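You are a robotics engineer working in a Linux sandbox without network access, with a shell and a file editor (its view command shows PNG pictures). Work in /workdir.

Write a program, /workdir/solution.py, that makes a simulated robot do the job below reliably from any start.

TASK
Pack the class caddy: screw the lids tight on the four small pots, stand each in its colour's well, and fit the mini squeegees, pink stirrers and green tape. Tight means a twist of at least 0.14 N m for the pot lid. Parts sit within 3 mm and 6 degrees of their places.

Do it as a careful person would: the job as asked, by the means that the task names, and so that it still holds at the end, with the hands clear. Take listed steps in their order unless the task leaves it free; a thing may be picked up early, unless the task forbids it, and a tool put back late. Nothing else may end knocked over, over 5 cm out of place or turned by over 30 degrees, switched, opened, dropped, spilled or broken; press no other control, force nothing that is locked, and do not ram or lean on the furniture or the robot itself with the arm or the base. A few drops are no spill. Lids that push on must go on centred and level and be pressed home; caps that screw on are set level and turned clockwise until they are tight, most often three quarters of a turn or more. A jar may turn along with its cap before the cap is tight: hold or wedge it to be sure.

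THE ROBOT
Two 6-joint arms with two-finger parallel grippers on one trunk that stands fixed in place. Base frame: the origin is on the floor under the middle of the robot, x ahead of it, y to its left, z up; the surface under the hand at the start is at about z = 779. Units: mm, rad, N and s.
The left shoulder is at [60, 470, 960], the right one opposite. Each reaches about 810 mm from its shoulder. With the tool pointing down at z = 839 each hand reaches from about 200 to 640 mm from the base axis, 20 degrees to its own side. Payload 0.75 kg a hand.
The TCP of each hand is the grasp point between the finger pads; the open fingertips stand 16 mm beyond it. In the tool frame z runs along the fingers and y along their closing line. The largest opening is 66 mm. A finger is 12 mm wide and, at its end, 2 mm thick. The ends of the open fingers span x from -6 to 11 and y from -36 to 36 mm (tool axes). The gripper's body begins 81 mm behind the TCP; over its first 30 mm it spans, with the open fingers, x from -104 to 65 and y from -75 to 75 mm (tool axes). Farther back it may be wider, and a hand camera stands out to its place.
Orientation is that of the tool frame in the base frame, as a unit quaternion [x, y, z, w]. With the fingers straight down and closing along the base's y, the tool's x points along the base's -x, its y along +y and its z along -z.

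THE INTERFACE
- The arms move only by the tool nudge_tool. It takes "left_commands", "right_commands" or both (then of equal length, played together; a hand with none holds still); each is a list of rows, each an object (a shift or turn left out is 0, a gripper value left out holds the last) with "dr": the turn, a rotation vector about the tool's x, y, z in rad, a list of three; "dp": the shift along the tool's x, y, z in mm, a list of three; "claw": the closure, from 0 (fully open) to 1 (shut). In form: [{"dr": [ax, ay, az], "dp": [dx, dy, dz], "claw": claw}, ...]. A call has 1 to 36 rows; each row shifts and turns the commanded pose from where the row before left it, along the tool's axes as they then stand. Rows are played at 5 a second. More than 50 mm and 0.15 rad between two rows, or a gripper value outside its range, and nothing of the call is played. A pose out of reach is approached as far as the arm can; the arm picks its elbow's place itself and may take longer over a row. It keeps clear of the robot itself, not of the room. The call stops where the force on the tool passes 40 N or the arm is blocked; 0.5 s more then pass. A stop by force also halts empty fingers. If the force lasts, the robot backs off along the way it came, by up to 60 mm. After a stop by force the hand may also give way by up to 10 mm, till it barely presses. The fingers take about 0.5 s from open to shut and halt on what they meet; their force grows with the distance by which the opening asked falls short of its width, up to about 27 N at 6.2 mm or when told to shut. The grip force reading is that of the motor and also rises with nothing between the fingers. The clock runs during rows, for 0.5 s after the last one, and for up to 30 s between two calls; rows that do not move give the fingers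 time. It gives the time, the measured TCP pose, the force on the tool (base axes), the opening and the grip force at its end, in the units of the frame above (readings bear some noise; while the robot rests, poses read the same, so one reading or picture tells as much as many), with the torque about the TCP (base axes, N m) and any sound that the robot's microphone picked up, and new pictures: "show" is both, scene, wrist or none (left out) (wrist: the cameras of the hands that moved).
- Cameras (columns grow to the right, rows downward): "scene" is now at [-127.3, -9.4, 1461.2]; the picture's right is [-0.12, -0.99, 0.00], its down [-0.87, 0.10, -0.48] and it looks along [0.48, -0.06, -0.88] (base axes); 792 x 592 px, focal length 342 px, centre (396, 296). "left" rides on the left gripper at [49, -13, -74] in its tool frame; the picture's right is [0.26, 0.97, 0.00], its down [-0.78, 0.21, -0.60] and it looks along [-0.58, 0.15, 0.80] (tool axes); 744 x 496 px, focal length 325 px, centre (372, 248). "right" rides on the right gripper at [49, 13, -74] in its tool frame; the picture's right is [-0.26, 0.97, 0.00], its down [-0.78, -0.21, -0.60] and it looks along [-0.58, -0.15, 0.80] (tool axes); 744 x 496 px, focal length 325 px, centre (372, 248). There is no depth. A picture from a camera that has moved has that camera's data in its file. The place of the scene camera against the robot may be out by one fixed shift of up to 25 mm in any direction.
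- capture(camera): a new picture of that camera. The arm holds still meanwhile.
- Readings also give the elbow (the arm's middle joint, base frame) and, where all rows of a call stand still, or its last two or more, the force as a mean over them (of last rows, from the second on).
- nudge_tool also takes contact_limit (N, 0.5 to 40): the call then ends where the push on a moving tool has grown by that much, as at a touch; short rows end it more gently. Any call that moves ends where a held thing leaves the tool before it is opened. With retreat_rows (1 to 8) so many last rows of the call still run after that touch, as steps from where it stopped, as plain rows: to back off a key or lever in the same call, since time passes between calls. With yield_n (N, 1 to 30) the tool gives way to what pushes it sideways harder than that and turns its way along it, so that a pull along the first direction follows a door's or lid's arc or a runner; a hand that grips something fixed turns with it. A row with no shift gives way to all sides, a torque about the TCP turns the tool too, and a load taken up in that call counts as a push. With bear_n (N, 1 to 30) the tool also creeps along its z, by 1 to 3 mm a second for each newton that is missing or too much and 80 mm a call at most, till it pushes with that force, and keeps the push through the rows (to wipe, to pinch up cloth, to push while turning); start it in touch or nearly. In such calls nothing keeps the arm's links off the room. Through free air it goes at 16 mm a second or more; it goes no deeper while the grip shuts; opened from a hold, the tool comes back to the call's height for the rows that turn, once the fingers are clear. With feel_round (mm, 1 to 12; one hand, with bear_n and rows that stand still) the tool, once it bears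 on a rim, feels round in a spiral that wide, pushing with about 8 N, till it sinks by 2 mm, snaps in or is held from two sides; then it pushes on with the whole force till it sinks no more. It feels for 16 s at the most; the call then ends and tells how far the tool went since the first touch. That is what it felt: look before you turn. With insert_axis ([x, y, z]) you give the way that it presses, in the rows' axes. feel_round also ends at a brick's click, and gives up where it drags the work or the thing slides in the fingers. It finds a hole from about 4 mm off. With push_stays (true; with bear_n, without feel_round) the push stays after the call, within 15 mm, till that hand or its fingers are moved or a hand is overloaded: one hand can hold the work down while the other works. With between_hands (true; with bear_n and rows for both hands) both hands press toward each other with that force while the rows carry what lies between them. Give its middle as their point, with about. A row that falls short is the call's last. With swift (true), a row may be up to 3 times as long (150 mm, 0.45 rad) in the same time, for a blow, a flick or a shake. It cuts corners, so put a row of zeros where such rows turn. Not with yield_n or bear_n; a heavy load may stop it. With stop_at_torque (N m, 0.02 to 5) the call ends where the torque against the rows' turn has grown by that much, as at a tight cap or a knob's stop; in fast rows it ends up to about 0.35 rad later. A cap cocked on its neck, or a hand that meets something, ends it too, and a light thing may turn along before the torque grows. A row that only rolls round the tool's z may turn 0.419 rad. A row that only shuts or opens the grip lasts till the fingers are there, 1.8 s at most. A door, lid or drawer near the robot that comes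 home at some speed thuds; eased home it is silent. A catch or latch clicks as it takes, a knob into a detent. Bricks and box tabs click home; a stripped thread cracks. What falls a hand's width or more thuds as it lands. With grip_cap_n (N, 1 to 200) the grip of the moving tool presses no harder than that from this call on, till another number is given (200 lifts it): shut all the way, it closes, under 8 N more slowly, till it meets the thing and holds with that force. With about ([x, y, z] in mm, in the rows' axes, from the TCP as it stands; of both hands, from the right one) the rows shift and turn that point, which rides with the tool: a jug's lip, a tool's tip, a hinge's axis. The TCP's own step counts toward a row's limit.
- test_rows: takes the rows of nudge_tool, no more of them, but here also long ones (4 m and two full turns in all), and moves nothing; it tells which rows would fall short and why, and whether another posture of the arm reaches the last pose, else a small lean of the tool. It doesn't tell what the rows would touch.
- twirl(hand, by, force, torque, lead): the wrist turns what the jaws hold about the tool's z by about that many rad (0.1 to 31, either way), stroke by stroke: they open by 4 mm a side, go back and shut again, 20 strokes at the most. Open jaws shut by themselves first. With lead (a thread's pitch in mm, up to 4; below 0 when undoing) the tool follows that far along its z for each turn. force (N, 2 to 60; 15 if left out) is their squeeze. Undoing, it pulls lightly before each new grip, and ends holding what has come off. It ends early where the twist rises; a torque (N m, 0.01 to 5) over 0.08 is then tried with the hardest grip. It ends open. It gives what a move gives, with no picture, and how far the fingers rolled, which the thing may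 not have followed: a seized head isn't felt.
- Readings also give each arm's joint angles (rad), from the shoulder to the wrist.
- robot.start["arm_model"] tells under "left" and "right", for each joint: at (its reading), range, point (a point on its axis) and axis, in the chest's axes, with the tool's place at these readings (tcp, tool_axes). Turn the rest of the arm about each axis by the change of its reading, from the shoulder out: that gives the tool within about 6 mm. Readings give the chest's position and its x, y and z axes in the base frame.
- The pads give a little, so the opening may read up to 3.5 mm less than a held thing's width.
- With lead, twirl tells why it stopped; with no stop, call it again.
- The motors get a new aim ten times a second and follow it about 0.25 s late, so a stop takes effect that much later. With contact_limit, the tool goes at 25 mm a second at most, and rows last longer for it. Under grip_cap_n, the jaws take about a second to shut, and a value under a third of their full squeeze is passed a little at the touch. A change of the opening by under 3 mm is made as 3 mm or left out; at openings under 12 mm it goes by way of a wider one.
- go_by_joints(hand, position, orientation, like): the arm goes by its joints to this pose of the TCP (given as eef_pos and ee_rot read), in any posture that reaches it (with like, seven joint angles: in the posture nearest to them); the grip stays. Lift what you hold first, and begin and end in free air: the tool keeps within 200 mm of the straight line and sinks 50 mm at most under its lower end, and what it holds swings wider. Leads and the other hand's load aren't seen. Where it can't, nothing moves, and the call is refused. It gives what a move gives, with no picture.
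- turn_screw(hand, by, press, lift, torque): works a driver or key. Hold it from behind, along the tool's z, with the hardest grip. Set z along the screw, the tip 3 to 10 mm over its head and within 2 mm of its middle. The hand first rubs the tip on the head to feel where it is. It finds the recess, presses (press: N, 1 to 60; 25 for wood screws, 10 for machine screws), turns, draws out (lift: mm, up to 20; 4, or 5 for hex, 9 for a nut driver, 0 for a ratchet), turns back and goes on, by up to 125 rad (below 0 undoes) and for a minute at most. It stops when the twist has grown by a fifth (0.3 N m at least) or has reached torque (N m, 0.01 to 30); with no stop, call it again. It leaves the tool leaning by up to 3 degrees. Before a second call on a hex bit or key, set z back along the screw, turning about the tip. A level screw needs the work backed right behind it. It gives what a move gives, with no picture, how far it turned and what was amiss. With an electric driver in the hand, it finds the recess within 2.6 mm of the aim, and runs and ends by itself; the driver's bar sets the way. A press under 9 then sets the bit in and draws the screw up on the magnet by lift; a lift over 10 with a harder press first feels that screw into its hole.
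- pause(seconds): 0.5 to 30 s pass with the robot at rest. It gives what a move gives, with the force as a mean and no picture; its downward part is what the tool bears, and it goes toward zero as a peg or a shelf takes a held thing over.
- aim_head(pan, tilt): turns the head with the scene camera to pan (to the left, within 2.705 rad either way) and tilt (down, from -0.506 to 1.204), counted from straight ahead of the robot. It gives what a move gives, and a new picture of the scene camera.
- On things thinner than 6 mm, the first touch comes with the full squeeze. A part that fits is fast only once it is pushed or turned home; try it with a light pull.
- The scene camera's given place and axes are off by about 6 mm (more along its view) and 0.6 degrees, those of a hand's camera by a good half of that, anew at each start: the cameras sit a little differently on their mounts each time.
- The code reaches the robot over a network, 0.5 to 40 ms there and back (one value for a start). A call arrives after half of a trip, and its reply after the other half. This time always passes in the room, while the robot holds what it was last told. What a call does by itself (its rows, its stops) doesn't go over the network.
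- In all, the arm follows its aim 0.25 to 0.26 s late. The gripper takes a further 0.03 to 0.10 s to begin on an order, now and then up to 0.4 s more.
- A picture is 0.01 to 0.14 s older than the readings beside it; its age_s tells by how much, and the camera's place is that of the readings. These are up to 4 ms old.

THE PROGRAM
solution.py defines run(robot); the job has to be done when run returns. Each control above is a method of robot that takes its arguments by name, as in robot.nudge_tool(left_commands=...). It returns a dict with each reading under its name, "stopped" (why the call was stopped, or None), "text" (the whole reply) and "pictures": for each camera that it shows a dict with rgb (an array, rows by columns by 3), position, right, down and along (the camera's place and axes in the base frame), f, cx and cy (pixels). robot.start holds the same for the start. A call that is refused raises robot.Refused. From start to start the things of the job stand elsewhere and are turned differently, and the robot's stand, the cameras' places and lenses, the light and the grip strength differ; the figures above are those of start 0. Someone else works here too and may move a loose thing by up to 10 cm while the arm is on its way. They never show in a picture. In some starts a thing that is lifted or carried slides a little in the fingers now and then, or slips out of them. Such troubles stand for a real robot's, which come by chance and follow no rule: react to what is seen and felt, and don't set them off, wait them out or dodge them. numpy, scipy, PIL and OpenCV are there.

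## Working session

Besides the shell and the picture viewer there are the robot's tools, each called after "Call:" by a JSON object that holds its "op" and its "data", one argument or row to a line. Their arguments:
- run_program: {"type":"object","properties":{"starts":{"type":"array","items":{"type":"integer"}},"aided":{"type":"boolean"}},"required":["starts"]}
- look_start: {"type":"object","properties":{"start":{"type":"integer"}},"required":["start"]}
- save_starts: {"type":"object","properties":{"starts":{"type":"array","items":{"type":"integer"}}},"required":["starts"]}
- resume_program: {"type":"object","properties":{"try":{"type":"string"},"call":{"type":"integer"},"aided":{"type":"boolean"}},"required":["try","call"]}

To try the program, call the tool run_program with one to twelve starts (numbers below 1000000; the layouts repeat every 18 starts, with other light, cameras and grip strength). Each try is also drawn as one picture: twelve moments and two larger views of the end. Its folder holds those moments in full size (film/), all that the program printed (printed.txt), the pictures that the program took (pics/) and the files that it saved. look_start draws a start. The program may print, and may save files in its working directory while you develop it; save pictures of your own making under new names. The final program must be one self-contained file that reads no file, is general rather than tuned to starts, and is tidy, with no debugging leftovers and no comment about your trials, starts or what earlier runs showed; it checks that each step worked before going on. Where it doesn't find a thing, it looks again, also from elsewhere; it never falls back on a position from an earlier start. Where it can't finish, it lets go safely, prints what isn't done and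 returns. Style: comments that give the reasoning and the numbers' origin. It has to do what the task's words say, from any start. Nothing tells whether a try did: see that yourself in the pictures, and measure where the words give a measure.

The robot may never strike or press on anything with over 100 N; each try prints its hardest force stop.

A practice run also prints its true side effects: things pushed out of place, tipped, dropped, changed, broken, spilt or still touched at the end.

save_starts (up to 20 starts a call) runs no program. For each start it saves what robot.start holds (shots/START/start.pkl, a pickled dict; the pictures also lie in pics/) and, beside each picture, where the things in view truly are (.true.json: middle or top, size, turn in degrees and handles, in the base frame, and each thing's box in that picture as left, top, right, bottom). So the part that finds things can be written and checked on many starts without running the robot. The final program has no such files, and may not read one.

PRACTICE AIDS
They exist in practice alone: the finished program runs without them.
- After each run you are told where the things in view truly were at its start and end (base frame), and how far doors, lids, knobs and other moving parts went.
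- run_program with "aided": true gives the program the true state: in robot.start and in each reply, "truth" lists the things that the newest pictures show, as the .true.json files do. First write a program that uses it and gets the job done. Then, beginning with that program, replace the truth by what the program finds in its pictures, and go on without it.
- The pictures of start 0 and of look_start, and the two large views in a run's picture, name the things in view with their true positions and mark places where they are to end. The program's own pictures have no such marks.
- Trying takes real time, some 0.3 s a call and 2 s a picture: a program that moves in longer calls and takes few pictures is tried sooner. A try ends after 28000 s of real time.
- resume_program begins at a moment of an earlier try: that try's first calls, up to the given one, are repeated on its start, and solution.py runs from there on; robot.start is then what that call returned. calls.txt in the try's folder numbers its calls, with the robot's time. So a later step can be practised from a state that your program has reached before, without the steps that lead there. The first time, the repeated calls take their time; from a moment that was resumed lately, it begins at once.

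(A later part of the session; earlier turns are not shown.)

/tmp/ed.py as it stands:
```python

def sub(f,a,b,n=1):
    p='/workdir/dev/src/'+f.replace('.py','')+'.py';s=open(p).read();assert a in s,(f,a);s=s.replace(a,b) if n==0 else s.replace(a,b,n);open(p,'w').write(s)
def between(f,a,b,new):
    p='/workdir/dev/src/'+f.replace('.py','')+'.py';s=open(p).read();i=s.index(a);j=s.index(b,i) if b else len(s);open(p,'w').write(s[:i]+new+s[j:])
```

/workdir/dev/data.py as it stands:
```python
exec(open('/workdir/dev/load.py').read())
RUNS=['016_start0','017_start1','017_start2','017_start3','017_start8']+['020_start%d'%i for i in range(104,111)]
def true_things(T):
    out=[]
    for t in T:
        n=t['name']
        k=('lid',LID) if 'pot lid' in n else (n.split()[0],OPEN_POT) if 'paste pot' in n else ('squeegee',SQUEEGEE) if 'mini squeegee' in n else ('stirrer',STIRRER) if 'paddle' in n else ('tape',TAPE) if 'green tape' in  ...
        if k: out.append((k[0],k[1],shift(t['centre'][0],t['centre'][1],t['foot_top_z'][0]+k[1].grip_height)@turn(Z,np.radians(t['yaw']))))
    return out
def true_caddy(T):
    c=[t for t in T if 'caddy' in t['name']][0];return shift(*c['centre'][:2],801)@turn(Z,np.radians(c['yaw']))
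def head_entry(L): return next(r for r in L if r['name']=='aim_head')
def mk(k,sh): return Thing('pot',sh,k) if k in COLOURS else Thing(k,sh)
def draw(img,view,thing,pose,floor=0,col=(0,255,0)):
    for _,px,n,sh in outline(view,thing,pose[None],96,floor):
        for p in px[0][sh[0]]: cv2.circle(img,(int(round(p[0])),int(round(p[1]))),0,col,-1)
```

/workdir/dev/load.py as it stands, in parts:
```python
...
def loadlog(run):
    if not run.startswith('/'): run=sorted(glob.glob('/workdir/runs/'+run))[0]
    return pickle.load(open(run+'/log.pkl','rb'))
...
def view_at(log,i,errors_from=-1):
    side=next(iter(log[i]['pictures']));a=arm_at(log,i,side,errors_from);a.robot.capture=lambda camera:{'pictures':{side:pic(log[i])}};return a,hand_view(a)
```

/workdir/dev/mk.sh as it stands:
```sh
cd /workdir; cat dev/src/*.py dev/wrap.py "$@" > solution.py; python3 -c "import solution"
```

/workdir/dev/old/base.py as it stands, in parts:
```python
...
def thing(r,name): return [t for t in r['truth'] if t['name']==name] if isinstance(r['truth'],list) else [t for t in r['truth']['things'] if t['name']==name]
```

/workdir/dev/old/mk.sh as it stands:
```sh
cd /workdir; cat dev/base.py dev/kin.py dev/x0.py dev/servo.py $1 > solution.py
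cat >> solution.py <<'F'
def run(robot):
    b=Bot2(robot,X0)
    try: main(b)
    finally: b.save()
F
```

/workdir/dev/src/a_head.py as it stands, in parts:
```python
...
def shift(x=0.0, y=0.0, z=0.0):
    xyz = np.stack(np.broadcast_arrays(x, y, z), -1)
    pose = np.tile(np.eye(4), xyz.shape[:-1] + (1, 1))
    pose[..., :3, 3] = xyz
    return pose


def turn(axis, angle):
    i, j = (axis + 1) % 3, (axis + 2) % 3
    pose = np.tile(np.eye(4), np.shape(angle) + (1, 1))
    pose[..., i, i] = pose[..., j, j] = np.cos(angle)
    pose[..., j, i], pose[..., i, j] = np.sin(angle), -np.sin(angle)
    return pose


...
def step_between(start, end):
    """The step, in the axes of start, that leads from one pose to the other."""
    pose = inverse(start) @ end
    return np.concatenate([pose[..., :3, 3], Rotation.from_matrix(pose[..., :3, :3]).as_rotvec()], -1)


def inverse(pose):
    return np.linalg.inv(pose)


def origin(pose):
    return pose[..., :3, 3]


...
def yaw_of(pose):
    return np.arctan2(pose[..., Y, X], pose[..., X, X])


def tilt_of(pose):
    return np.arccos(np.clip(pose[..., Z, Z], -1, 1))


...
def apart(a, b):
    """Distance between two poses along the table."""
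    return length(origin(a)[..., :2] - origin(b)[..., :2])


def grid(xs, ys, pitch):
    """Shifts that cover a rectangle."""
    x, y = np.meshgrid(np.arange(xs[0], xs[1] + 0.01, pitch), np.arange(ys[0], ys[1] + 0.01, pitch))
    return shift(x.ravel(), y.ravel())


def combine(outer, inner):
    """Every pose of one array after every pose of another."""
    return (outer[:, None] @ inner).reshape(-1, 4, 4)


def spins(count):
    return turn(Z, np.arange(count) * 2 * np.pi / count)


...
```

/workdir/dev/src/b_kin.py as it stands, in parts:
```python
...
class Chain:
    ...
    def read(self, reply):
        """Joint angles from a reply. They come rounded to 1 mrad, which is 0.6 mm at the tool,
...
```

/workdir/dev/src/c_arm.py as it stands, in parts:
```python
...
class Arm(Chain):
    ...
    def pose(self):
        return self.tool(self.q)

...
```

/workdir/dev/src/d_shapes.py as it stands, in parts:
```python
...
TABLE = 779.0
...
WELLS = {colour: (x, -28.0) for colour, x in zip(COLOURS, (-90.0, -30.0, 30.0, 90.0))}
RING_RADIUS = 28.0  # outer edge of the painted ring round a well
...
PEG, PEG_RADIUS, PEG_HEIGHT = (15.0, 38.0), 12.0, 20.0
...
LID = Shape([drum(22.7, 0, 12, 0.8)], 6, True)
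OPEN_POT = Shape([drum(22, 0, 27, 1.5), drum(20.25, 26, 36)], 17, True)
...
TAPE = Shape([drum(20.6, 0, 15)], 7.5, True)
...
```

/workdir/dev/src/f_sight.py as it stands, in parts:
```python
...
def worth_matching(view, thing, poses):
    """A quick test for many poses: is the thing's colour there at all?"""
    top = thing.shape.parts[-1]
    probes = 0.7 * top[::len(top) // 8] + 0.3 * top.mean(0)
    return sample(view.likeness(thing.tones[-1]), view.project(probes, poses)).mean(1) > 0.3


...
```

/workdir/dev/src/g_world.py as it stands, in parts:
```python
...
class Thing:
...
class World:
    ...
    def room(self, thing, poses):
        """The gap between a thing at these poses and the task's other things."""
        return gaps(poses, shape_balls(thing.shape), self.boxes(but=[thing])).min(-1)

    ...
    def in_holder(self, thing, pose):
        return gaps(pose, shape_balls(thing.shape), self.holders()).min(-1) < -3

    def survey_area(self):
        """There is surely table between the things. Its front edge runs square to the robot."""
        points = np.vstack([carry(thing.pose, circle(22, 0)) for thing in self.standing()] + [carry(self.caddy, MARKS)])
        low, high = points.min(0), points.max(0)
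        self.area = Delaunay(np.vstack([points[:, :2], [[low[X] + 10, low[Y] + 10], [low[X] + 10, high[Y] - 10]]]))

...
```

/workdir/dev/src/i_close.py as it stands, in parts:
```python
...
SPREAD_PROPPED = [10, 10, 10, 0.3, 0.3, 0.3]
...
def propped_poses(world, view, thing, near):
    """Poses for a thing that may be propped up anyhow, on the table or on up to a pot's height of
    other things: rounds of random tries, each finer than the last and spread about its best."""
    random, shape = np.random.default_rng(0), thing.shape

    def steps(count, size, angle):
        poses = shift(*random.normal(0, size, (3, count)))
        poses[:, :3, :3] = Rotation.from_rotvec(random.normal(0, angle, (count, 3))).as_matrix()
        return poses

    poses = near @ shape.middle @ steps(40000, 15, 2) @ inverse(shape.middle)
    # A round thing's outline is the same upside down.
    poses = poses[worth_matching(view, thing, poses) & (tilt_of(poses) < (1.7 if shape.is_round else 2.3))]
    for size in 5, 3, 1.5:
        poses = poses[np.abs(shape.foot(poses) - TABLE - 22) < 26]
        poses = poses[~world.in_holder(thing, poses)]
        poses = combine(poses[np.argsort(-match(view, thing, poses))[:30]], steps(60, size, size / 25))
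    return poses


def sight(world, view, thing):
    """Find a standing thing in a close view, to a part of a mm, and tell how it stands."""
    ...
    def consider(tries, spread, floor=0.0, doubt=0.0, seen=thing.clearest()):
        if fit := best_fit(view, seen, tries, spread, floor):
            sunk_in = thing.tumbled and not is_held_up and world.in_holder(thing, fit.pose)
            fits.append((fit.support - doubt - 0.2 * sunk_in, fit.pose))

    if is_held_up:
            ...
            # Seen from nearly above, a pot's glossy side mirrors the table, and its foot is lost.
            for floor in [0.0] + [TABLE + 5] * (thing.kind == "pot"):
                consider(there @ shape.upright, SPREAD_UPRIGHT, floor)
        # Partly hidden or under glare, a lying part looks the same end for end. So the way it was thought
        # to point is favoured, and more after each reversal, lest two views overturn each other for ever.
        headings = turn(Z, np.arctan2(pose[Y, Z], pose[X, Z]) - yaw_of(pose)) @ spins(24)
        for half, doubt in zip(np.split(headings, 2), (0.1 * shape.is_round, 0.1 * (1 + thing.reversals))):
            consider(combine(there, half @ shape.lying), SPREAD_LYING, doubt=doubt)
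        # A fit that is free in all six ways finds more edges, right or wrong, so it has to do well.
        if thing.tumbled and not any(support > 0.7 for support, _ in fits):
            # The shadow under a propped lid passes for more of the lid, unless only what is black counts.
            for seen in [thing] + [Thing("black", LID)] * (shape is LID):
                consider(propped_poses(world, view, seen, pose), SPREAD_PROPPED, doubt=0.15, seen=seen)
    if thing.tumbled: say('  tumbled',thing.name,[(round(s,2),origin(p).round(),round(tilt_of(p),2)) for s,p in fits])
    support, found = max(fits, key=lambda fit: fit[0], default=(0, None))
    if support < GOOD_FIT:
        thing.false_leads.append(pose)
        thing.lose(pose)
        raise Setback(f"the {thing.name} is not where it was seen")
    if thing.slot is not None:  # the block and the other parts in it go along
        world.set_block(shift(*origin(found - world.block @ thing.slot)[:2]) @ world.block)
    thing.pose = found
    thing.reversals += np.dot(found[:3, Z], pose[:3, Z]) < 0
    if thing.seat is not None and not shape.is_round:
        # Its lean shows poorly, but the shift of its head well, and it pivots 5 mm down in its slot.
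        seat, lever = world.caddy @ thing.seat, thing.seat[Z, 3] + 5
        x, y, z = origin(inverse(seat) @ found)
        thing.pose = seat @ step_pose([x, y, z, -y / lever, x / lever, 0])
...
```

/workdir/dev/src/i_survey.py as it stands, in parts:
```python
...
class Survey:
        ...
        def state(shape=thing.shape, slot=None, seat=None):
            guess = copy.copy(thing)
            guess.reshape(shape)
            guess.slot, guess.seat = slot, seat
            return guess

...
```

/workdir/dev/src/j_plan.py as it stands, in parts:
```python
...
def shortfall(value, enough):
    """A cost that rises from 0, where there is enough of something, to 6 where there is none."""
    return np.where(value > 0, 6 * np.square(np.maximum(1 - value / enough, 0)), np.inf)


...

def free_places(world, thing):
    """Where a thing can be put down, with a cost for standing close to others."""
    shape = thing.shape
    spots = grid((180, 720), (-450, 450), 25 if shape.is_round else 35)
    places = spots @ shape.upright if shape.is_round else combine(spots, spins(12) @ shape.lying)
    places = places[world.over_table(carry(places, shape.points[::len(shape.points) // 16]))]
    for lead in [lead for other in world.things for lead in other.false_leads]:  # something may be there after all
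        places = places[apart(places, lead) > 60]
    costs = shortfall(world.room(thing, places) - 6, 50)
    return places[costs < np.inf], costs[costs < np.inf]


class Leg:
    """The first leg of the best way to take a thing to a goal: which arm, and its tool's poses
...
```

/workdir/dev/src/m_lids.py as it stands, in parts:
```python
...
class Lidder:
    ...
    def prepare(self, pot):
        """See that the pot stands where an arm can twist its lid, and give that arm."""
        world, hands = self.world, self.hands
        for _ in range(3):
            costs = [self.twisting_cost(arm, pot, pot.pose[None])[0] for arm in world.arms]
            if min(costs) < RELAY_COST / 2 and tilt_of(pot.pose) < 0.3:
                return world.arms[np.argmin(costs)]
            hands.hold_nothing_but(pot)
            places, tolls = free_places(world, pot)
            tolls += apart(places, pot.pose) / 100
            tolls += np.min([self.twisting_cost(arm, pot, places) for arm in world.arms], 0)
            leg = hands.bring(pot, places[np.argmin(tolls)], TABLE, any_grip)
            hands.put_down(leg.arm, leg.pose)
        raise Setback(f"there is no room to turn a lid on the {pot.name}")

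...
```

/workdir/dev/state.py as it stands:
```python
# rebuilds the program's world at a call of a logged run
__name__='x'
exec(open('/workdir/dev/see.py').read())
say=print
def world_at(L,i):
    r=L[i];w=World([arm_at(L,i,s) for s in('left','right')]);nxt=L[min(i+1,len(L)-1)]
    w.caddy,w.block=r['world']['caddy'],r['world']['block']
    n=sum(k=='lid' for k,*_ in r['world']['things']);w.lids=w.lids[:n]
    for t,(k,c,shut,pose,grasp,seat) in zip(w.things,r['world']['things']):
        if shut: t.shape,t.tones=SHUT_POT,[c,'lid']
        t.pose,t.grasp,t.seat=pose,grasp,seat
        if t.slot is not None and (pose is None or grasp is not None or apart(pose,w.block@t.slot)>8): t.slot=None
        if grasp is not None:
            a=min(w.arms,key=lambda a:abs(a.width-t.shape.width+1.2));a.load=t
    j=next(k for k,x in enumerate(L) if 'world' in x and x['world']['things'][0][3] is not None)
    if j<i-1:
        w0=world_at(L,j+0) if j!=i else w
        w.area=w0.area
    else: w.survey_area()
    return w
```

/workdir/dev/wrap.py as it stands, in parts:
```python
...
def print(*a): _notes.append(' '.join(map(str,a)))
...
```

```bash
cd /workdir; cat dev/src/f_sight.py dev/src/e_view.py; sed -n '/^\[963/,$p' runs/057_start9/notes.txt | cut -c1-250 | head -30;  sed -n '/^\[520/,/^\[600/p' runs/057_start7/notes.txt | cut -c1-250 | head -30
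```

```text
# ---------------------------------------------------------------------------------------------
# Seeing the loose things
# ---------------------------------------------------------------------------------------------

def outline(view, thing, poses, count, floor):
    """For each part of a thing: points spread evenly along its outline in the view, their pixels,
    the outward normals, and which of them show (those below floor are inside a holder)."""
    directions = circle(1, 0, count)[:, :2].T
    extents = [view.project(part, poses) @ directions for part in thing.shape.parts]
    for part, extent, tone in zip(thing.shape.parts, extents, thing.tones):
        corners = part[np.argmax(extent, -2)]
        sides = np.diff(view.project(np.concatenate([corners, corners[:, :1]], 1), poses), axis=1)
        ends = np.cumsum(length(sides), 1)
        along = ends[:, -1:] * (np.arange(count) + 0.5) / count
        side = np.arange(len(poses))[:, None], np.sum(ends[:, None] < along[..., None], -1)
        share = ((ends[side] - along) / np.maximum(length(sides)[side], 1e-9))[..., None]
        points = share * corners[side] + (1 - share) * np.roll(corners, -1, 1)[side]
        pixels = view.project(points, poses)
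        shows = view.shows(pixels) & (carry(poses, points)[..., Z] > floor)
        for other in extents:
            if other is not extent and tone != "lid":  # a lid stands out against its pot too
                shows &= np.any(pixels @ directions > other.max(1)[:, None], -1)
        yield points, pixels, unit(sides[side])[..., ::-1] * [1, -1], shows


FOUND, TRACE = 0.26, 0.12  # matches: a thing in plain sight gives about 0.5, bare table about 0


def match(view, thing, poses, floor=0.0):
    """How well a thing would fit at each pose, up to 1: its colour just inside its outline and
    not just outside. The worst half of the outline counts again, as the corner of something large
    fits on one half only."""
    halves = np.array([np.roll(np.arange(24) < 12, first) for first in range(24)], float)
    scores = [np.zeros(0)]
    for batch in (poses[first:first + 1000] for first in range(0, len(poses), 1000)):
        offset = np.maximum(2 * view.focal / length(origin(batch) - origin(view.camera)), 1.6)[:, None, None]
        parts = []
        for tone, (_, pixels, normals, shows) in zip(thing.tones, outline(view, thing, batch, 24, floor)):
            inner, outer = (sample(view.likeness(tone), pixels + k * offset * normals) for k in (-1, 1.3))
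            by_half = (((inner - outer) * shows) @ halves + 0.3) / (shows @ halves + 1)  # unseen: a weak fit
            parts.append((by_half.mean(1) + by_half.min(1)) / 2)
        scores.append(np.mean(parts, 0))
    return np.concatenate(scores)


def worth_matching(view, thing, poses):
    """A quick test for many poses: is the thing's colour there at all?"""
    top = thing.shape.parts[-1]
    probes = 0.7 * top[::len(top) // 8] + 0.3 * top.mean(0)
    return sample(view.likeness(thing.tones[-1]), view.project(probes, poses)).mean(1) > 0.3


def fit_thing(view, thing, guess, spread, start=None, floor=0.0, spans=(9, 6, 4, 3, 2, 2)):
    # The colour's own step says precisely where an edge is, and the likeness that it is the right one.
    images = [np.dstack([view.colour, cv2.GaussianBlur(view.likeness(tone), (0, 0), 1.5)]) for tone in thing.tones]

    def contrast(steps):
        return length(steps[..., :3]) * np.sqrt(np.clip(4 * steps[..., 3], 0, 1))

    def find_edges(pose, span):
        found = []
        for image, part in zip(images, outline(view, thing, pose[None], 96, floor)):
            points, pixels, normals, shows = (column[0] for column in part)
            edges, strength = strongest_step(image, pixels, normals, span, contrast)
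            found.append([column[shows] for column in (points, edges, normals, 1.0 * (strength > 3))])
        return [np.concatenate(column) for column in zip(*found)]

    return Fit(view, guess, np.array(spread, float), find_edges, spans, start)


TABLE_GRID = grid((180, 760), (-560, 560), 4)  # all of the table that the arms can reach


def find_caddy(view):
    """The caddy anywhere on the table: likely places of its yellow ring, then any turn about those."""
    places = TABLE_GRID @ shift(z=CADDY_TOP)
    ring, beyond = (sample(view.likeness("yellow"), view.project(circle(radius, 0, 16), places)).mean(1)
                    for radius in (RING_RADIUS - 3, RING_RADIUS + 6))
    poses = combine(places[np.argsort(beyond - ring)[:60]], spins(180)) @ inverse(shift(*WELLS["yellow"]))
    return best_caddy_pose(view, poses)


# ---------------------------------------------------------------------------------------------
# Pictures
# ---------------------------------------------------------------------------------------------

# A pixel's tone is three log ratios: blue to red, green to both of these, and its brightness to
# the table's. The table's wood also serves as the white balance. These are bounds on the tones.
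WOOD, WOOD_BOUNDS = np.array([-0.5, 0, 0]), np.array([(-0.95, -0.12, 4.45), (-0.3, 0.1, 5.5)])
TONES = {"red": ((-9, -9, -9), (-0.6, -0.2, -0.25)), "yellow": ((-9, 0.13, -9), (-0.42, 9, 9)),
         "white": ((-0.32, -0.1, -0.2), (0.11, 0.1, 9)), "blue": ((0.04, -0.12, -0.7), (9, 0.14, 9)),
         "lid": ((-0.7, -0.14, -9), (0.35, 0.12, -0.38)), "tape": ((-0.55, 0.14, -9), (0.15, 9, 9)),
         "squeegee": ((0.1, 0.14, -9), (9, 9, 9)), "stirrer": ((-0.95, -9, -0.95), (0, -0.11, 9)),
         "black": ((-9, -0.14, -9), (9, 0.12, -0.9))}
DARK_FLOOR = 12  # added to brightnesses before they are compared, to keep grain out of the darks
WORK_AREA = np.array([450, 0, TABLE, 360])  # a disc of table within reach: its middle and radius


def finger_wedges(width):
    """Hulls of the two fingers in the tool frame, fitted to their silhouettes in the hand's camera."""
    sections = [((-3, 10), (0, 2.5), 16.5), ((-11, 25), (6, 32), -49), ((-30, 12), (8, 32), -67)]  # spans in x and y, and z
    return [np.array([[x, side * (width / 2 + y), z] for xs, ys, z in sections for x in xs for y in ys]) for side in (-1, 1)]


class View:
    """A picture with the pose of its camera, and a mask of what is hidden in it."""

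    def __init__(self, picture, camera):
        self.rgb = picture["rgb"]
        self.colour = cv2.GaussianBlur(self.rgb.astype(np.float32), (0, 0), 0.6)
        self.focal = picture["f"]
        self.centre = np.array([picture["cx"], picture["cy"]]) - 0.5  # pixels count from their middles
        self.hidden = np.zeros(self.rgb.shape[:2], np.uint8)
        self.camera = camera
        red, green, blue = np.moveaxis(np.log(self.colour + DARK_FLOOR), -1, 0)
        tone = np.dstack([blue - red, green - (red + blue) / 2, (red + green + blue) / 3])
        probes = np.mgrid[:tone.shape[1]:4, :tone.shape[0]:4].reshape(2, -1).T
        places, tones = self.at_height(probes, TABLE), tone[probes[:, 1], probes[:, 0]]
        is_wood = np.all((tones > WOOD_BOUNDS[0]) & (tones < WOOD_BOUNDS[1]), 1)
        is_wood &= length(places - WORK_AREA[:3]) < WORK_AREA[3]
        cast = np.median(tones[is_wood] if is_wood.any() else WOOD_BOUNDS, 0) - WOOD
        unclipped = np.clip((255 - self.colour.max(-1, keepdims=True)) / 50, [0, 0, 1], 1)  # glare has no cast
        self.tone = tone - cast * unclipped
        self.likenesses = {}

    def likeness(self, name):
        """For each pixel, from 0 to 1, whether it has this colour."""
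        if name not in self.likenesses:
            low, high = TONES[name]
            inside = np.minimum(self.tone - low, high - self.tone) / [0.12, 0.08, 0.3]
            self.likenesses[name] = np.clip(0.5 + inside.min(-1), 0, 1).astype(np.float32)
        return self.likenesses[name]

    def project(self, points, pose=np.eye(4)):
        seen = carry(inverse(self.camera) @ pose, points)
        return seen[..., :2] / np.maximum(seen[..., 2:], 1.0) * self.focal + self.centre

    def at_height(self, pixels, z):
        rays = np.insert((pixels - self.centre) / self.focal, 2, 1.0, -1) @ self.camera[:3, :3].T
        return origin(self.camera) + rays * (z - self.camera[Z, 3]) / np.minimum(rays[..., 2:], -1e-3)

    def hull(self, points, pose=np.eye(4)):
        return cv2.convexHull(np.clip(self.project(points, pose), -4000, 4000).round().astype(np.int32))

    def hide(self, points, pose, margin=3):
        hull = self.hull(points, pose)
        cv2.fillConvexPoly(self.hidden, hull, 1)
        cv2.polylines(self.hidden, [hull], True, 1, 2 * margin)

    def without(self, things, margin=3):
        """The same view with these things hidden too."""
        view = copy.copy(self)
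        view.hidden = self.hidden.copy()
        for thing in things:
            points = carry(thing.pose, thing.shape.points)
            view.hide(np.maximum(points, [-np.inf, -np.inf, thing.floor()]), np.eye(4), margin)
        return view

    def shows(self, pixels):
        rows, columns = self.hidden.shape
        inside = np.all((pixels > 3) & (pixels < [columns - 4, rows - 4]), -1)
        return inside & (sample(self.hidden, pixels, cv2.INTER_NEAREST) == 0)


def hand_view(arm):
    view = View(arm.robot.capture(camera=arm.side)["pictures"][arm.side], arm.camera(arm.q))
    for wedge in finger_wedges(arm.width):
        view.hide(wedge, arm.pose)
    return view


def sample(image, pixels, method=cv2.INTER_LINEAR):
    rows = pixels.astype(np.float32).reshape(-1, pixels.shape[-2], 2)
    values = [cv2.remap(image, batch, None, method, borderMode=cv2.BORDER_REPLICATE)
              for batch in np.array_split(rows, len(rows) // 30000 + 1)]  # remap takes 32767 rows at most
    return np.concatenate(values).reshape(pixels.shape[:-1] + image.shape[2:])


def strongest_step(image, pixels, normals, span, contrast):
    """Search across an outline for the edge: where it is, to a part of a pixel, and how strong.
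    contrast rates the colour steps (inside less outside) along each line of search."""
    offsets = np.arange(-span - 1, span + 1.01, 0.5)
    profile = sample(image, pixels[:, None] + offsets[:, None] * normals[:, None])
    score = contrast(profile[:, :-2] - profile[:, 2:])
    best, each = np.argmax(score[:, 1:-1], 1) + 1, np.arange(len(pixels))
    before, peak, after = score[each, best - 1], score[each, best], score[each, best + 1]
    offset = offsets[best + 1] + 0.25 * (before - after) / np.minimum(before - 2 * peak + after, -1e-6)
    is_peak = (peak >= before) & (peak >= after)
    return pixels + np.where(is_peak, offset, 0)[:, None] * normals, np.where(is_peak, peak, 0)


class Fit:
    """A model's pose, fitted to edges in a view. find_edges(pose, span) gives the model's points
    in view, the edges found for them, the normals there and the weights (0: no edge). spread says
    how far the pose may differ from the guess, as a step in the guess's axes."""

    def __init__(self, view, guess, spread, find_edges, spans, start=None):
        pose = guess if start is None else start
        prior = np.diag(1 / np.square(spread))
        self.support, self.count, self.information = 0.0, 0, np.zeros((6, 6))
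        nudges = np.array([step_pose(step) for step in 1e-4 * np.eye(6)])
        for span in spans:
            points, edges, normals, weights = find_edges(pose, span)
            if np.count_nonzero(weights) < 8:
                self.support, self.count = 0.0, 0
                break
            for _ in range(4):
                misfit = np.sum((view.project(points, pose) - edges) * normals, -1)
                slope = (np.sum((view.project(points, pose @ nudges) - edges) * normals, -1) - misfit).T / 1e-4
                # Cauchy weights shed edges that belong to something else.
                trust = weights / (1 + (misfit / (0.25 * span)) ** 2) / max(0.25 * span, 1.0) ** 2
                self.information = slope.T @ (trust[:, None] * slope)
                pull = slope.T @ (trust * misfit) + prior @ step_between(guess, pose)
                pose = pose @ step_pose(-np.linalg.solve(self.information + prior, pull))
            self.count = np.count_nonzero((weights > 0) & (np.abs(misfit) < 1.0))
            self.support = self.count / len(points)
        self.pose = pose


# ---------------------------------------------------------------------------------------------
# Seeing the caddy
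# ---------------------------------------------------------------------------------------------

# The way that red, green and blue change from the wood to each painted ring, and to a dark slot.
RING_STEPS = unit(np.array([[-0.15, -0.9, -0.3], [0.3, 0.55, 0.1], [0.3, 0.6, 1.1], [-0.3, 0.3, 1.1]]))
SLOT_STEP = unit(np.array([-1.0, -1.0, -0.8]))


def caddy_marks():
    """Points along the edges on the caddy's top, with outward normals and colour steps.
    The top's own outline is wood against wood, so it has no step (zero)."""
    marks = []
    for (x, y), step in zip(WELLS.values(), RING_STEPS):
        marks += [(RING_RADIUS * normal + [x, y, 0], normal, step) for normal in circle(1, 0)]
    oblongs = [(centre, SLOT_SIZE[kind], SLOT_STEP) for kind in SLOTS for centre in SLOTS[kind]]
    for centre, size, step in oblongs + [((0, 0), CADDY_SIZE, np.zeros(3))]:
        for along, side in itertools.product((X, Y), (-1, 1)):
            normal, half = side * np.eye(3)[1 - along], size[along] / 2 - 1.2  # keep off the corners
            middle = np.r_[centre, 0] + normal * size[1 - along] / 2
            marks += [(middle + offset * np.eye(3)[along], normal, step)
                      for offset in np.linspace(-half, half, int(3 * np.sqrt(size[along]) if step.any() else size[along] / 8))]
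    return [np.array(column) for column in zip(*marks)]


MARKS, MARK_NORMALS, MARK_STEPS = caddy_marks()
PAINTED = MARK_STEPS.any(1)


def best_caddy_pose(view, poses, use=PAINTED):
    """Of many poses, the one at which the rings and slots stand out most from the wood."""
    tone = cv2.GaussianBlur(np.log(view.colour + DARK_FLOOR), (0, 0), 1.2)
    scores = []
    for batch in np.array_split(poses, len(poses) // 500 + 1):
        inner, outer = (view.project((MARKS + side * 2.2 * MARK_NORMALS)[use], batch) for side in (-1, 1))
        steps = np.sum((sample(tone, inner) - sample(tone, outer)) * MARK_STEPS[use], -1)
        scores.append(np.sum(np.clip(steps, -0.4, 0.4) * view.shows(inner), -1))
    return poses[np.argmax(np.concatenate(scores))]


def fit_caddy(view, guess, spread, start=None, spans=(8, 6, 4, 3, 2, 2), weights=np.ones(len(MARKS))):
    def find_edges(pose, span):
        pixels = view.project(MARKS, pose)
        along = unit(view.project(MARKS + 0.1 * np.cross(MARK_NORMALS, [0, 0, 1]), pose) - pixels)
        normals = np.stack([along[:, 1], -along[:, 0]], 1)
        use = view.shows(pixels) & (weights > 0) & (PAINTED | (span <= 3))  # the outline is easily confused
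        if not use.any():
            return MARKS[use], pixels[use], normals[use], weights[use]
        edges, strength = strongest_step(
            view.colour, pixels[use], normals[use], span,
            lambda steps: np.where(PAINTED[use, None], np.sum(steps * MARK_STEPS[use, None], -1), length(steps)))
        return MARKS[use], edges, normals[use], weights[use] * (strength > 6)  # 6 is above the grain

    return Fit(view, guess, np.array(spread, float), find_edges, spans, start)
[963 1446] DROP lid [ 437. -137.  886.]
shut the blue pot for packing: dropped
[963 1446] SETBACK ['set_lid', 'turn_over', 'set_aside', 'put_down', 'travel', 'follow', 'send', 'play']
[970 1453] shut the blue pot for packing
[974 1462]   tumbled lid [(np.float64(0.38), array([464., -81., 785.]), np.float64(0.0)), (np.float64(0.59), array([463., -79., 799.]), np.float64(0.7)), (np.float64(0.62), array([463., -79., 799.]), np.float64(0.7))]
[978 1474]   tumbled lid [(np.float64(0.32), array([462., -79., 800.]), np.float64(0.4)), (np.float64(0.47), array([463., -79., 799.]), np.float64(0.68))]
[981 1477]   tumbled lid [(np.float64(0.31), array([454., -75., 819.]), np.float64(0.52)), (np.float64(0.48), array([463., -79., 798.]), np.float64(0.68))]
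[984 1480]   tumbled lid [(np.float64(0.11), array([461., -79., 804.]), np.float64(0.55)), (np.float64(0.47), array([463., -78., 798.]), np.float64(0.67))]
[987 1483]   tumbled lid [(np.float64(0.46), array([463., -79., 798.]), np.float64(0.66))]
[990 1486]   tumbled lid [(np.float64(0.28), array([452., -78., 822.]), np.float64(0.95)), (np.float64(0.47), array([463., -79., 798.]), np.float64(0.67))]
[993 1489]   tumbled lid [(np.float64(0.27), array([458., -76., 812.]), np.float64(0.4)), (np.float64(0.48), array([463., -79., 799.]), np.float64(0.68))]
[996 1492]   tumbled lid [(np.float64(0.27), array([453., -75., 819.]), np.float64(0.64)), (np.float64(0.48), array([463., -79., 798.]), np.float64(0.67))]
[999 1495]   tumbled lid [(np.float64(0.37), array([463., -79., 799.]), np.float64(0.68)), (np.float64(0.43), array([462., -80., 793.]), np.float64(0.91))]
[1003 1504]   tumbled lid [(np.float64(0.41), array([454., -80., 806.]), np.float64(0.88)), (np.float64(0.51), array([462., -79., 798.]), np.float64(0.69))]
[1006 1511]   tumbled lid [(np.float64(0.5), array([462., -78., 798.]), np.float64(0.69))]
[1009 1514]   tumbled lid [(np.float64(0.3), array([462., -79., 799.]), np.float64(0.28)), (np.float64(0.47), array([463., -79., 798.]), np.float64(0.68))]
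[1012 1517]   tumbled lid [(np.float64(0.38), array([463., -79., 799.]), np.float64(0.45)), (np.float64(0.38), array([461., -79., 794.]), np.float64(0.92))]
shut the blue pot for packing: the lid is not where it was seen
[1012 1517] SETBACK ['set_lid', 'bring', 'pick', 'seize', 'sight']
[1019 1525] shut the blue pot for packing
[1023 1538]   tumbled lid [(np.float64(0.85), array([617., 327., 807.]), np.float64(1.73))]
[1027 1545]   tumbled lid [(np.float64(0.52), array([602., 339., 818.]), np.float64(1.23)), (np.float64(0.3), array([600., 315., 855.]), np.float64(1.37))]
shut the blue pot for packing: no grip takes the lid to its place
[1027 1545] SETBACK ['set_lid', 'bring', '__init__', 'best_route']
[1034 1554] shut the blue pot for packing
[1038 1567]   tumbled lid [(np.float64(0.33), array([668., 313., 802.]), np.float64(1.57)), (np.float64(0.33), array([668., 313., 802.]), np.float64(1.57)), (np.float64(0.36), array([627., 331., 821.]), np.float64(1.35))]
shut the blue pot for packing: no lid is in sight
[1054 1608] SETBACK ['set_lid', 'easiest']
[1061 1615] shut the blue pot for packing
[1065 1625]   tumbled lid [(np.float64(0.4), array([538., 321., 785.]), np.float64(0.0))]
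[520 803] DROP blue pot [ 525. -126.  866.]
fit a blue pot at +90 mm: dropped
[520 803] SETBACK ['run', 'peck_home', 'goes_in', 'aim', 'travel', 'follow', 'send', 'play']
[527 809] fit a blue pot at +90 mm
[531 830]   tumbled blue pot [(np.float64(0.42), array([ 511., -122.,  826.]), np.float64(0.87))]
[534 837]   tumbled blue pot []
fit a blue pot at +90 mm: the blue pot is not where it was seen
[534 837] SETBACK ['__init__', 'fetch', 'bring', 'pick', 'seize', 'sight']
[541 845] fit a blue pot at +90 mm
[545 867]   tumbled blue pot [(np.float64(0.49), array([ 511., -122.,  826.]), np.float64(0.86))]
[548 876]   tumbled blue pot [(np.float64(0.11), array([ 509., -126.,  829.]), np.float64(0.82))]
fit a blue pot at +90 mm: the blue pot is not where it was seen
[548 876] SETBACK ['__init__', 'fetch', 'bring', 'pick', 'seize', 'sight']
[555 884] fit a blue pot at +90 mm
[559 905]   tumbled blue pot [(np.float64(0.46), array([ 511., -122.,  825.]), np.float64(0.85))]
[562 919]   tumbled blue pot []
fit a blue pot at +90 mm: the blue pot is not where it was seen
[562 919] SETBACK ['__init__', 'fetch', 'bring', 'pick', 'seize', 'sight']
[569 927] fit a blue pot at +90 mm
[573 950]   tumbled blue pot []
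[578 970]   tumbled blue pot [(np.float64(0.44), array([ 507., -127.,  855.]), np.float64(0.74))]
[581 981]   tumbled blue pot [(np.float64(0.42), array([ 511., -123.,  824.]), np.float64(0.85))]
[584 985]   tumbled blue pot [(np.float64(0.42), array([ 511., -123.,  824.]), np.float64(0.84))]
[587 989]   tumbled blue pot []
fit a blue pot at +90 mm: the blue pot is not where it was seen
[587 989] SETBACK ['__init__', 'fetch', 'bring', 'pick', 'seize', 'sight']
[594 998] fit a squeegee at -95 mm
[598 1020]   tumbled blue pot [(np.float64(0.45), array([ 511., -122.,  828.]), np.float64(0.87))]
[636 1078]   [ 0.55  0.21 -3.64] home [  0.41   0.52 -14.38] lean 0.78
[640 1081]   release [ -1.02  -0.7  -14.08]
```

```bash
cd /workdir; cp -r dev/src dev/old/src_057; cat > /tmp/e.py <<'E'
exec(open('/tmp/ed.py').read())
sub('g_world','''    def survey_area(self):''','''    def in_wood(self, thing, poses):
        """Whether a thing would overlap a holder, other than by dipping into a well or hanging on the peg."""
        openings = self.caddy @ shift(*np.transpose([*WELLS.values(), PEG]))
        may_dip = thing.shape.is_round & (apart(poses[..., None, :, :], openings).min(-1) < RING_RADIUS)
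        return self.in_holder(thing, poses) & ~may_dip

    def survey_area(self):''')
sub('i_close','''    # A round thing's outline is the same upside down.
    poses = poses[worth_matching(view, thing, poses) & (tilt_of(poses) < (1.7 if shape.is_round else 2.3))]
''','''    steepest = 1.7 if shape in (LID, TAPE, OPEN_POT) else 2.3  # these look the same upside down
    poses = poses[worth_matching(view, thing, poses) & (tilt_of(poses) < steepest)]
''')
sub('i_close','poses = poses[~world.in_holder(thing, poses)]','poses = poses[~world.in_wood(thing, poses)]')
sub('i_close','''            sunk_in = thing.tumbled and not is_held_up and world.in_holder(thing, fit.pose)
            fits.append((fit.support - doubt - 0.2 * sunk_in, fit.pose))
''','''            sunk_in = thing.tumbled and not is_held_up and world.in_wood(thing, fit.pose)
            fits.append((fit.support - doubt - 0.2 * sunk_in, fit.pose, spread))
''')
sub('i_close','''        # A fit that is free in all six ways finds more edges, right or wrong, so it has to do well.
        if thing.tumbled and not any(support > 0.7 for support, _ in fits):
            # The shadow under a propped lid passes for more of the lid, unless only what is black counts.
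            for seen in [thing] + [Thing("black", LID)] * (shape is LID):
                consider(propped_poses(world, view, seen, pose), SPREAD_PROPPED, doubt=0.15, seen=seen)
    if thing.tumbled: say('  tumbled',thing.name,[(round(s,2),origin(p).round(),round(tilt_of(p),2)) for s,p in fits])
    support, found = max(fits, key=lambda fit: fit[0], default=(0, None))
''','''    # A fit that is free in all six ways finds more edges, right or wrong, so it has to do well.
    if thing.tumbled and (shape.is_round or not is_held_up) and not any(fit[0] > 0.7 for fit in fits):
        # The shadow under a propped lid passes for more of the lid, unless only what is black counts.
        for seen in [thing] + [Thing("black", LID)] * (shape is LID):
            consider(propped_poses(world, view, seen, pose), SPREAD_PROPPED, doubt=0.15, seen=seen)
    if thing.tumbled: say('  tumbled',thing.name,[(round(float(s),2),origin(p).round().tolist(),round(float(tilt_of(p)),2)) for s,p,_ in fits])
    support, found, spread = max(fits, key=lambda fit: fit[0], default=(0, None, None))
''')
sub('i_close','''    if thing.slot is not None:  # the block''','''    if spread is SPREAD_PROPPED:
        thing.seat = None
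    if shape.is_round and np.dot(found[:3, Z], pose[:3, Z]) > 0.9:  # its turn about its own axis does not show
        found = found @ turn(Z, -yaw_of(inverse(pose) @ found))
    if thing.slot is not None:  # the block''')
sub('j_plan','''def free_places(world, thing):
    """Where a thing can be put down, with a cost for standing close to others."""
    shape = thing.shape
    spots = grid((180, 720), (-450, 450), 25 if shape.is_round else 35)
    places = spots @ shape.upright if shape.is_round else combine(spots, spins(12) @ shape.lying)
''','''def free_places(world, thing, may_lie=True):
    """Where a thing can be put down, with a cost for standing close to others. A pot that has fallen
    over may lie too, as it can be stood up only from some headings, but it may roll there."""
    shape, spots = thing.shape, partial(grid, (180, 720), (-450, 450))
    places = [spots(25) @ shape.upright] if shape.is_round else []
    if not shape.is_round or may_lie and thing.kind == "pot" and tilt_of(thing.pose) > 1:
        places.append(combine(spots(35), spins(12) @ shape.lying))
    places = np.concatenate(places)
''')
sub('j_plan','''    costs = shortfall(world.room(thing, places) - 6, 50)
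''','''    costs = shortfall(world.room(thing, places) - 6, 50) + 3 * shape.is_round * (tilt_of(places) > 1)
''')
sub('m_lids','free_places(world, pot)','free_places(world, pot, may_lie=False)')
E
python3 /tmp/e.py; sh dev/mk.sh; cat > /tmp/t5.py <<'E'
exec(open('/workdir/dev/state.py').read())
def case(run,i,name,seat=False):
    L=loadlog(run)
    while not L[i]['pictures'] or 'scene' in L[i]['pictures']: i+=1
    w=world_at(L,i);a,v=view_at(L,i)
    t=[t for t in w.things if t.name==name and t.pose is not None]
    if not t: print(run,i,'none');return
    t=t[0];t.tumbled=True;t0=time.time();p=t.pose
    try: sight(w,v,t);print(run,i,origin(t.pose),round(tilt_of(t.pose),2),'seat',t.seat is not None,'change',step_between(p,t.pose),'%.0fs'%(time.time()-t0))
    except Setback as e: print(run,i,e)
    return w,t
if sys.argv[1]=='a':
    for i in 694,697,708,711,722,733,759,763: case('057_start1',i,'tape')
    for i in 974,978,981,984,1012: case('057_start9',i,'lid')
else:
    for i in 531,534,545,548,559,562,581,584,587,916: case('057_start7',i,'blue pot')
    for run,i,name in ('057_start17',560,'blue pot'),('057_start15',1327,'white pot'):
        L=loadlog(run);w=world_at(L,i+3 if i==560 else i);t=[t for t in w.things if t.name==name][0];print(origin(t.pose),tilt_of(t.pose))
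        places,tolls=free_places(w,t,False);t0=time.time()
        try: leg=Leg(w,t,places[np.argmin(tolls)],TABLE,any_grip);print(leg.arm.side,leg.cost,leg.is_last,leg.pose,tilt_of(leg.pick),tilt_of(leg.place),time.time()-t0)
        except Setback as e: print(e)
E
(python3 /tmp/t5.py a > /tmp/o0 2>&1 &  python3 /tmp/t5.py b > /tmp/o1 2>&1; wait); cat /tmp/o0 /tmp/o1 | cut -c1-220
```

```text
  tumbled tape [(0.46, [497.0, -84.0, 809.0], 0.02), (0.78, [496.0, -85.0, 824.0], 0.77)]
057_start1 694 [496.19 -84.9  823.55] 0.77 seat False change [-2.79 -8.74 15.05  0.61 -0.56  1.28] 0s
  tumbled tape [(0.8, [496.0, -83.0, 821.0], 0.76)]
057_start1 697 [495.99 -83.5  821.1 ] 0.76 seat False change [-0.08 -1.35 12.27  0.4  -0.86  1.98] 0s
  tumbled tape [(0.44, [497.0, -86.0, 809.0], 0.01), (0.75, [496.0, -85.0, 824.0], 0.77)]
057_start1 708 [496.17 -84.88 823.78] 0.77 seat False change [-1.59 -8.85 15.28  0.59 -0.59  1.37] 0s
  tumbled tape [(0.81, [496.0, -85.0, 823.0], 0.77)]
057_start1 711 [496.08 -84.64 822.97] 0.77 seat False change [-1.62 -0.91 14.13  0.53  0.76 -1.91] 0s
  tumbled tape [(0.46, [497.0, -86.0, 809.0], 0.1), (0.75, [496.0, -85.0, 824.0], 0.76)]
057_start1 722 [496.26 -84.55 824.03] 0.76 seat False change [-3.39 -8.58 15.53  0.61 -0.54  1.24] 0s
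  tumbled tape [(0.82, [496.0, -85.0, 823.0], 0.77)]
057_start1 733 [496.09 -84.68 822.88] 0.77 seat False change [ -0.2  -12.2   14.38   0.24  -0.97   2.35] 0s
  tumbled tape [(0.48, [497.0, -84.0, 809.0], 0.01), (0.73, [496.0, -85.0, 823.0], 0.76)]
057_start1 759 [495.88 -85.05 823.09] 0.76 seat False change [ 0.22 -5.91 14.59  0.43  0.85 -2.21] 0s
  tumbled tape [(0.83, [496.0, -85.0, 822.0], 0.77)]
057_start1 763 [496.19 -84.71 822.33] 0.77 seat False change [ 0.92 -0.59 13.45  0.34 -0.99  2.47] 0s
  tumbled lid [(0.38, [464.0, -81.0, 785.0], 0.0), (0.59, [463.0, -79.0, 800.0], 0.7), (0.62, [463.0, -79.0, 799.0], 0.7)]
057_start9 974 [462.69 -79.05 799.04] 0.7 seat False change [10.69 -7.05 14.04  0.41 -0.59 -0.85] 1s
  tumbled lid [(0.32, [462.0, -79.0, 800.0], 0.4), (0.47, [463.0, -79.0, 799.0], 0.68)]
057_start9 978 [462.68 -78.79 798.75] 0.68 seat False change [-0.31 -0.01 -0.24 -0.02  0.01  0.  ] 1s
  tumbled lid [(0.31, [454.0, -75.0, 819.0], 0.52), (0.48, [463.0, -79.0, 798.0], 0.68)]
057_start9 981 [462.77 -78.85 798.25] 0.68 seat False change [-0.19 -0.17 -0.45 -0.01 -0.01 -0.  ] 1s
  tumbled lid [(0.11, [461.0, -79.0, 804.0], 0.55), (0.47, [463.0, -78.0, 798.0], 0.67)]
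057_start9 984 [462.8  -78.48 798.41] 0.67 seat False change [0.2  0.34 0.08 0.   0.01 0.  ] 1s
  tumbled lid [(0.38, [463.0, -79.0, 799.0], 0.45), (0.38, [461.0, -79.0, 794.0], 0.92)]
057_start9 1012 the lid is not where it was seen
  tumbled blue pot [(0.63, [511.0, -122.0, 826.0], 0.87)]
057_start7 531 [ 511.23 -122.22  825.73] 0.87 seat False change [-3.35 -7.8   6.73  0.86 -0.12 -0.26] 2s
  tumbled blue pot [(0.33, [517.0, -117.0, 809.0], 2.47)]
057_start7 534 the blue pot is not where it was seen
  tumbled blue pot [(0.69, [511.0, -122.0, 826.0], 0.86)]
057_start7 545 [ 510.86 -122.27  825.83] 0.86 seat False change [-3.32 -8.17  6.83  0.8  -0.33  0.22] 2s
  tumbled blue pot [(0.34, [509.0, -126.0, 829.0], 0.82)]
057_start7 548 the blue pot is not where it was seen
  tumbled blue pot [(0.34, [510.0, -122.0, 825.0], 2.47)]
057_start7 559 the blue pot is not where it was seen
  tumbled blue pot [(0.33, [517.0, -118.0, 809.0], 2.49)]
057_start7 562 the blue pot is not where it was seen
  tumbled blue pot [(0.62, [511.0, -123.0, 824.0], 0.85)]
057_start7 581 [ 510.73 -122.74  824.01] 0.85 seat False change [  2.59 -19.27 -24.73   0.08   0.09  -0.  ] 3s
  tumbled blue pot [(0.6, [511.0, -123.0, 824.0], 0.84)]
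057_start7 584 [ 510.67 -122.62  823.64] 0.84 seat False change [-0.07 -0.34 -0.18 -0.    0.01  0.  ] 3s
  tumbled blue pot [(0.59, [511.0, -123.0, 824.0], 0.85)]
057_start7 587 [ 510.85 -122.71  823.66] 0.85 seat False change [-0.02  0.13 -0.16 -0.    0.    0.  ] 3s
  tumbled blue pot [(0.58, [515.0, -126.0, 826.0], 0.64)]
057_start7 916 [ 514.84 -126.13  825.51] 0.64 seat False change [ 1.26 -0.43 -0.9  -0.02 -0.01 -0.  ] 3s
[417.5  -4.  801.7] 1.5707963267948966
right 13.808055737931493 False [[  -1.    -0.     0.   355. ]
 [   0.    -0.     1.  -191.5]
 [   0.     1.     0.   801.7]
 [   0.     0.     0.     1. ]] 3.010692959690219 3.010692959690219 1.1132879257202148
[374.78  43.3  795.91] 7.253993324796664e-05
right 1.7980620370394282 True [[  -0.97    0.26    0.    380.  ]
 [  -0.26   -0.97    0.   -325.  ]
 [   0.      0.      1.    796.  ]
 [   0.      0.      0.      1.  ]] 2.879831000483779 2.8797932657906444 0.3125734329223633
```

```bash
cd /workdir; python3 dev/see.py 057_start7 531-587 0.8 '(150,0,600,300)'
```

```text
(no output)
```

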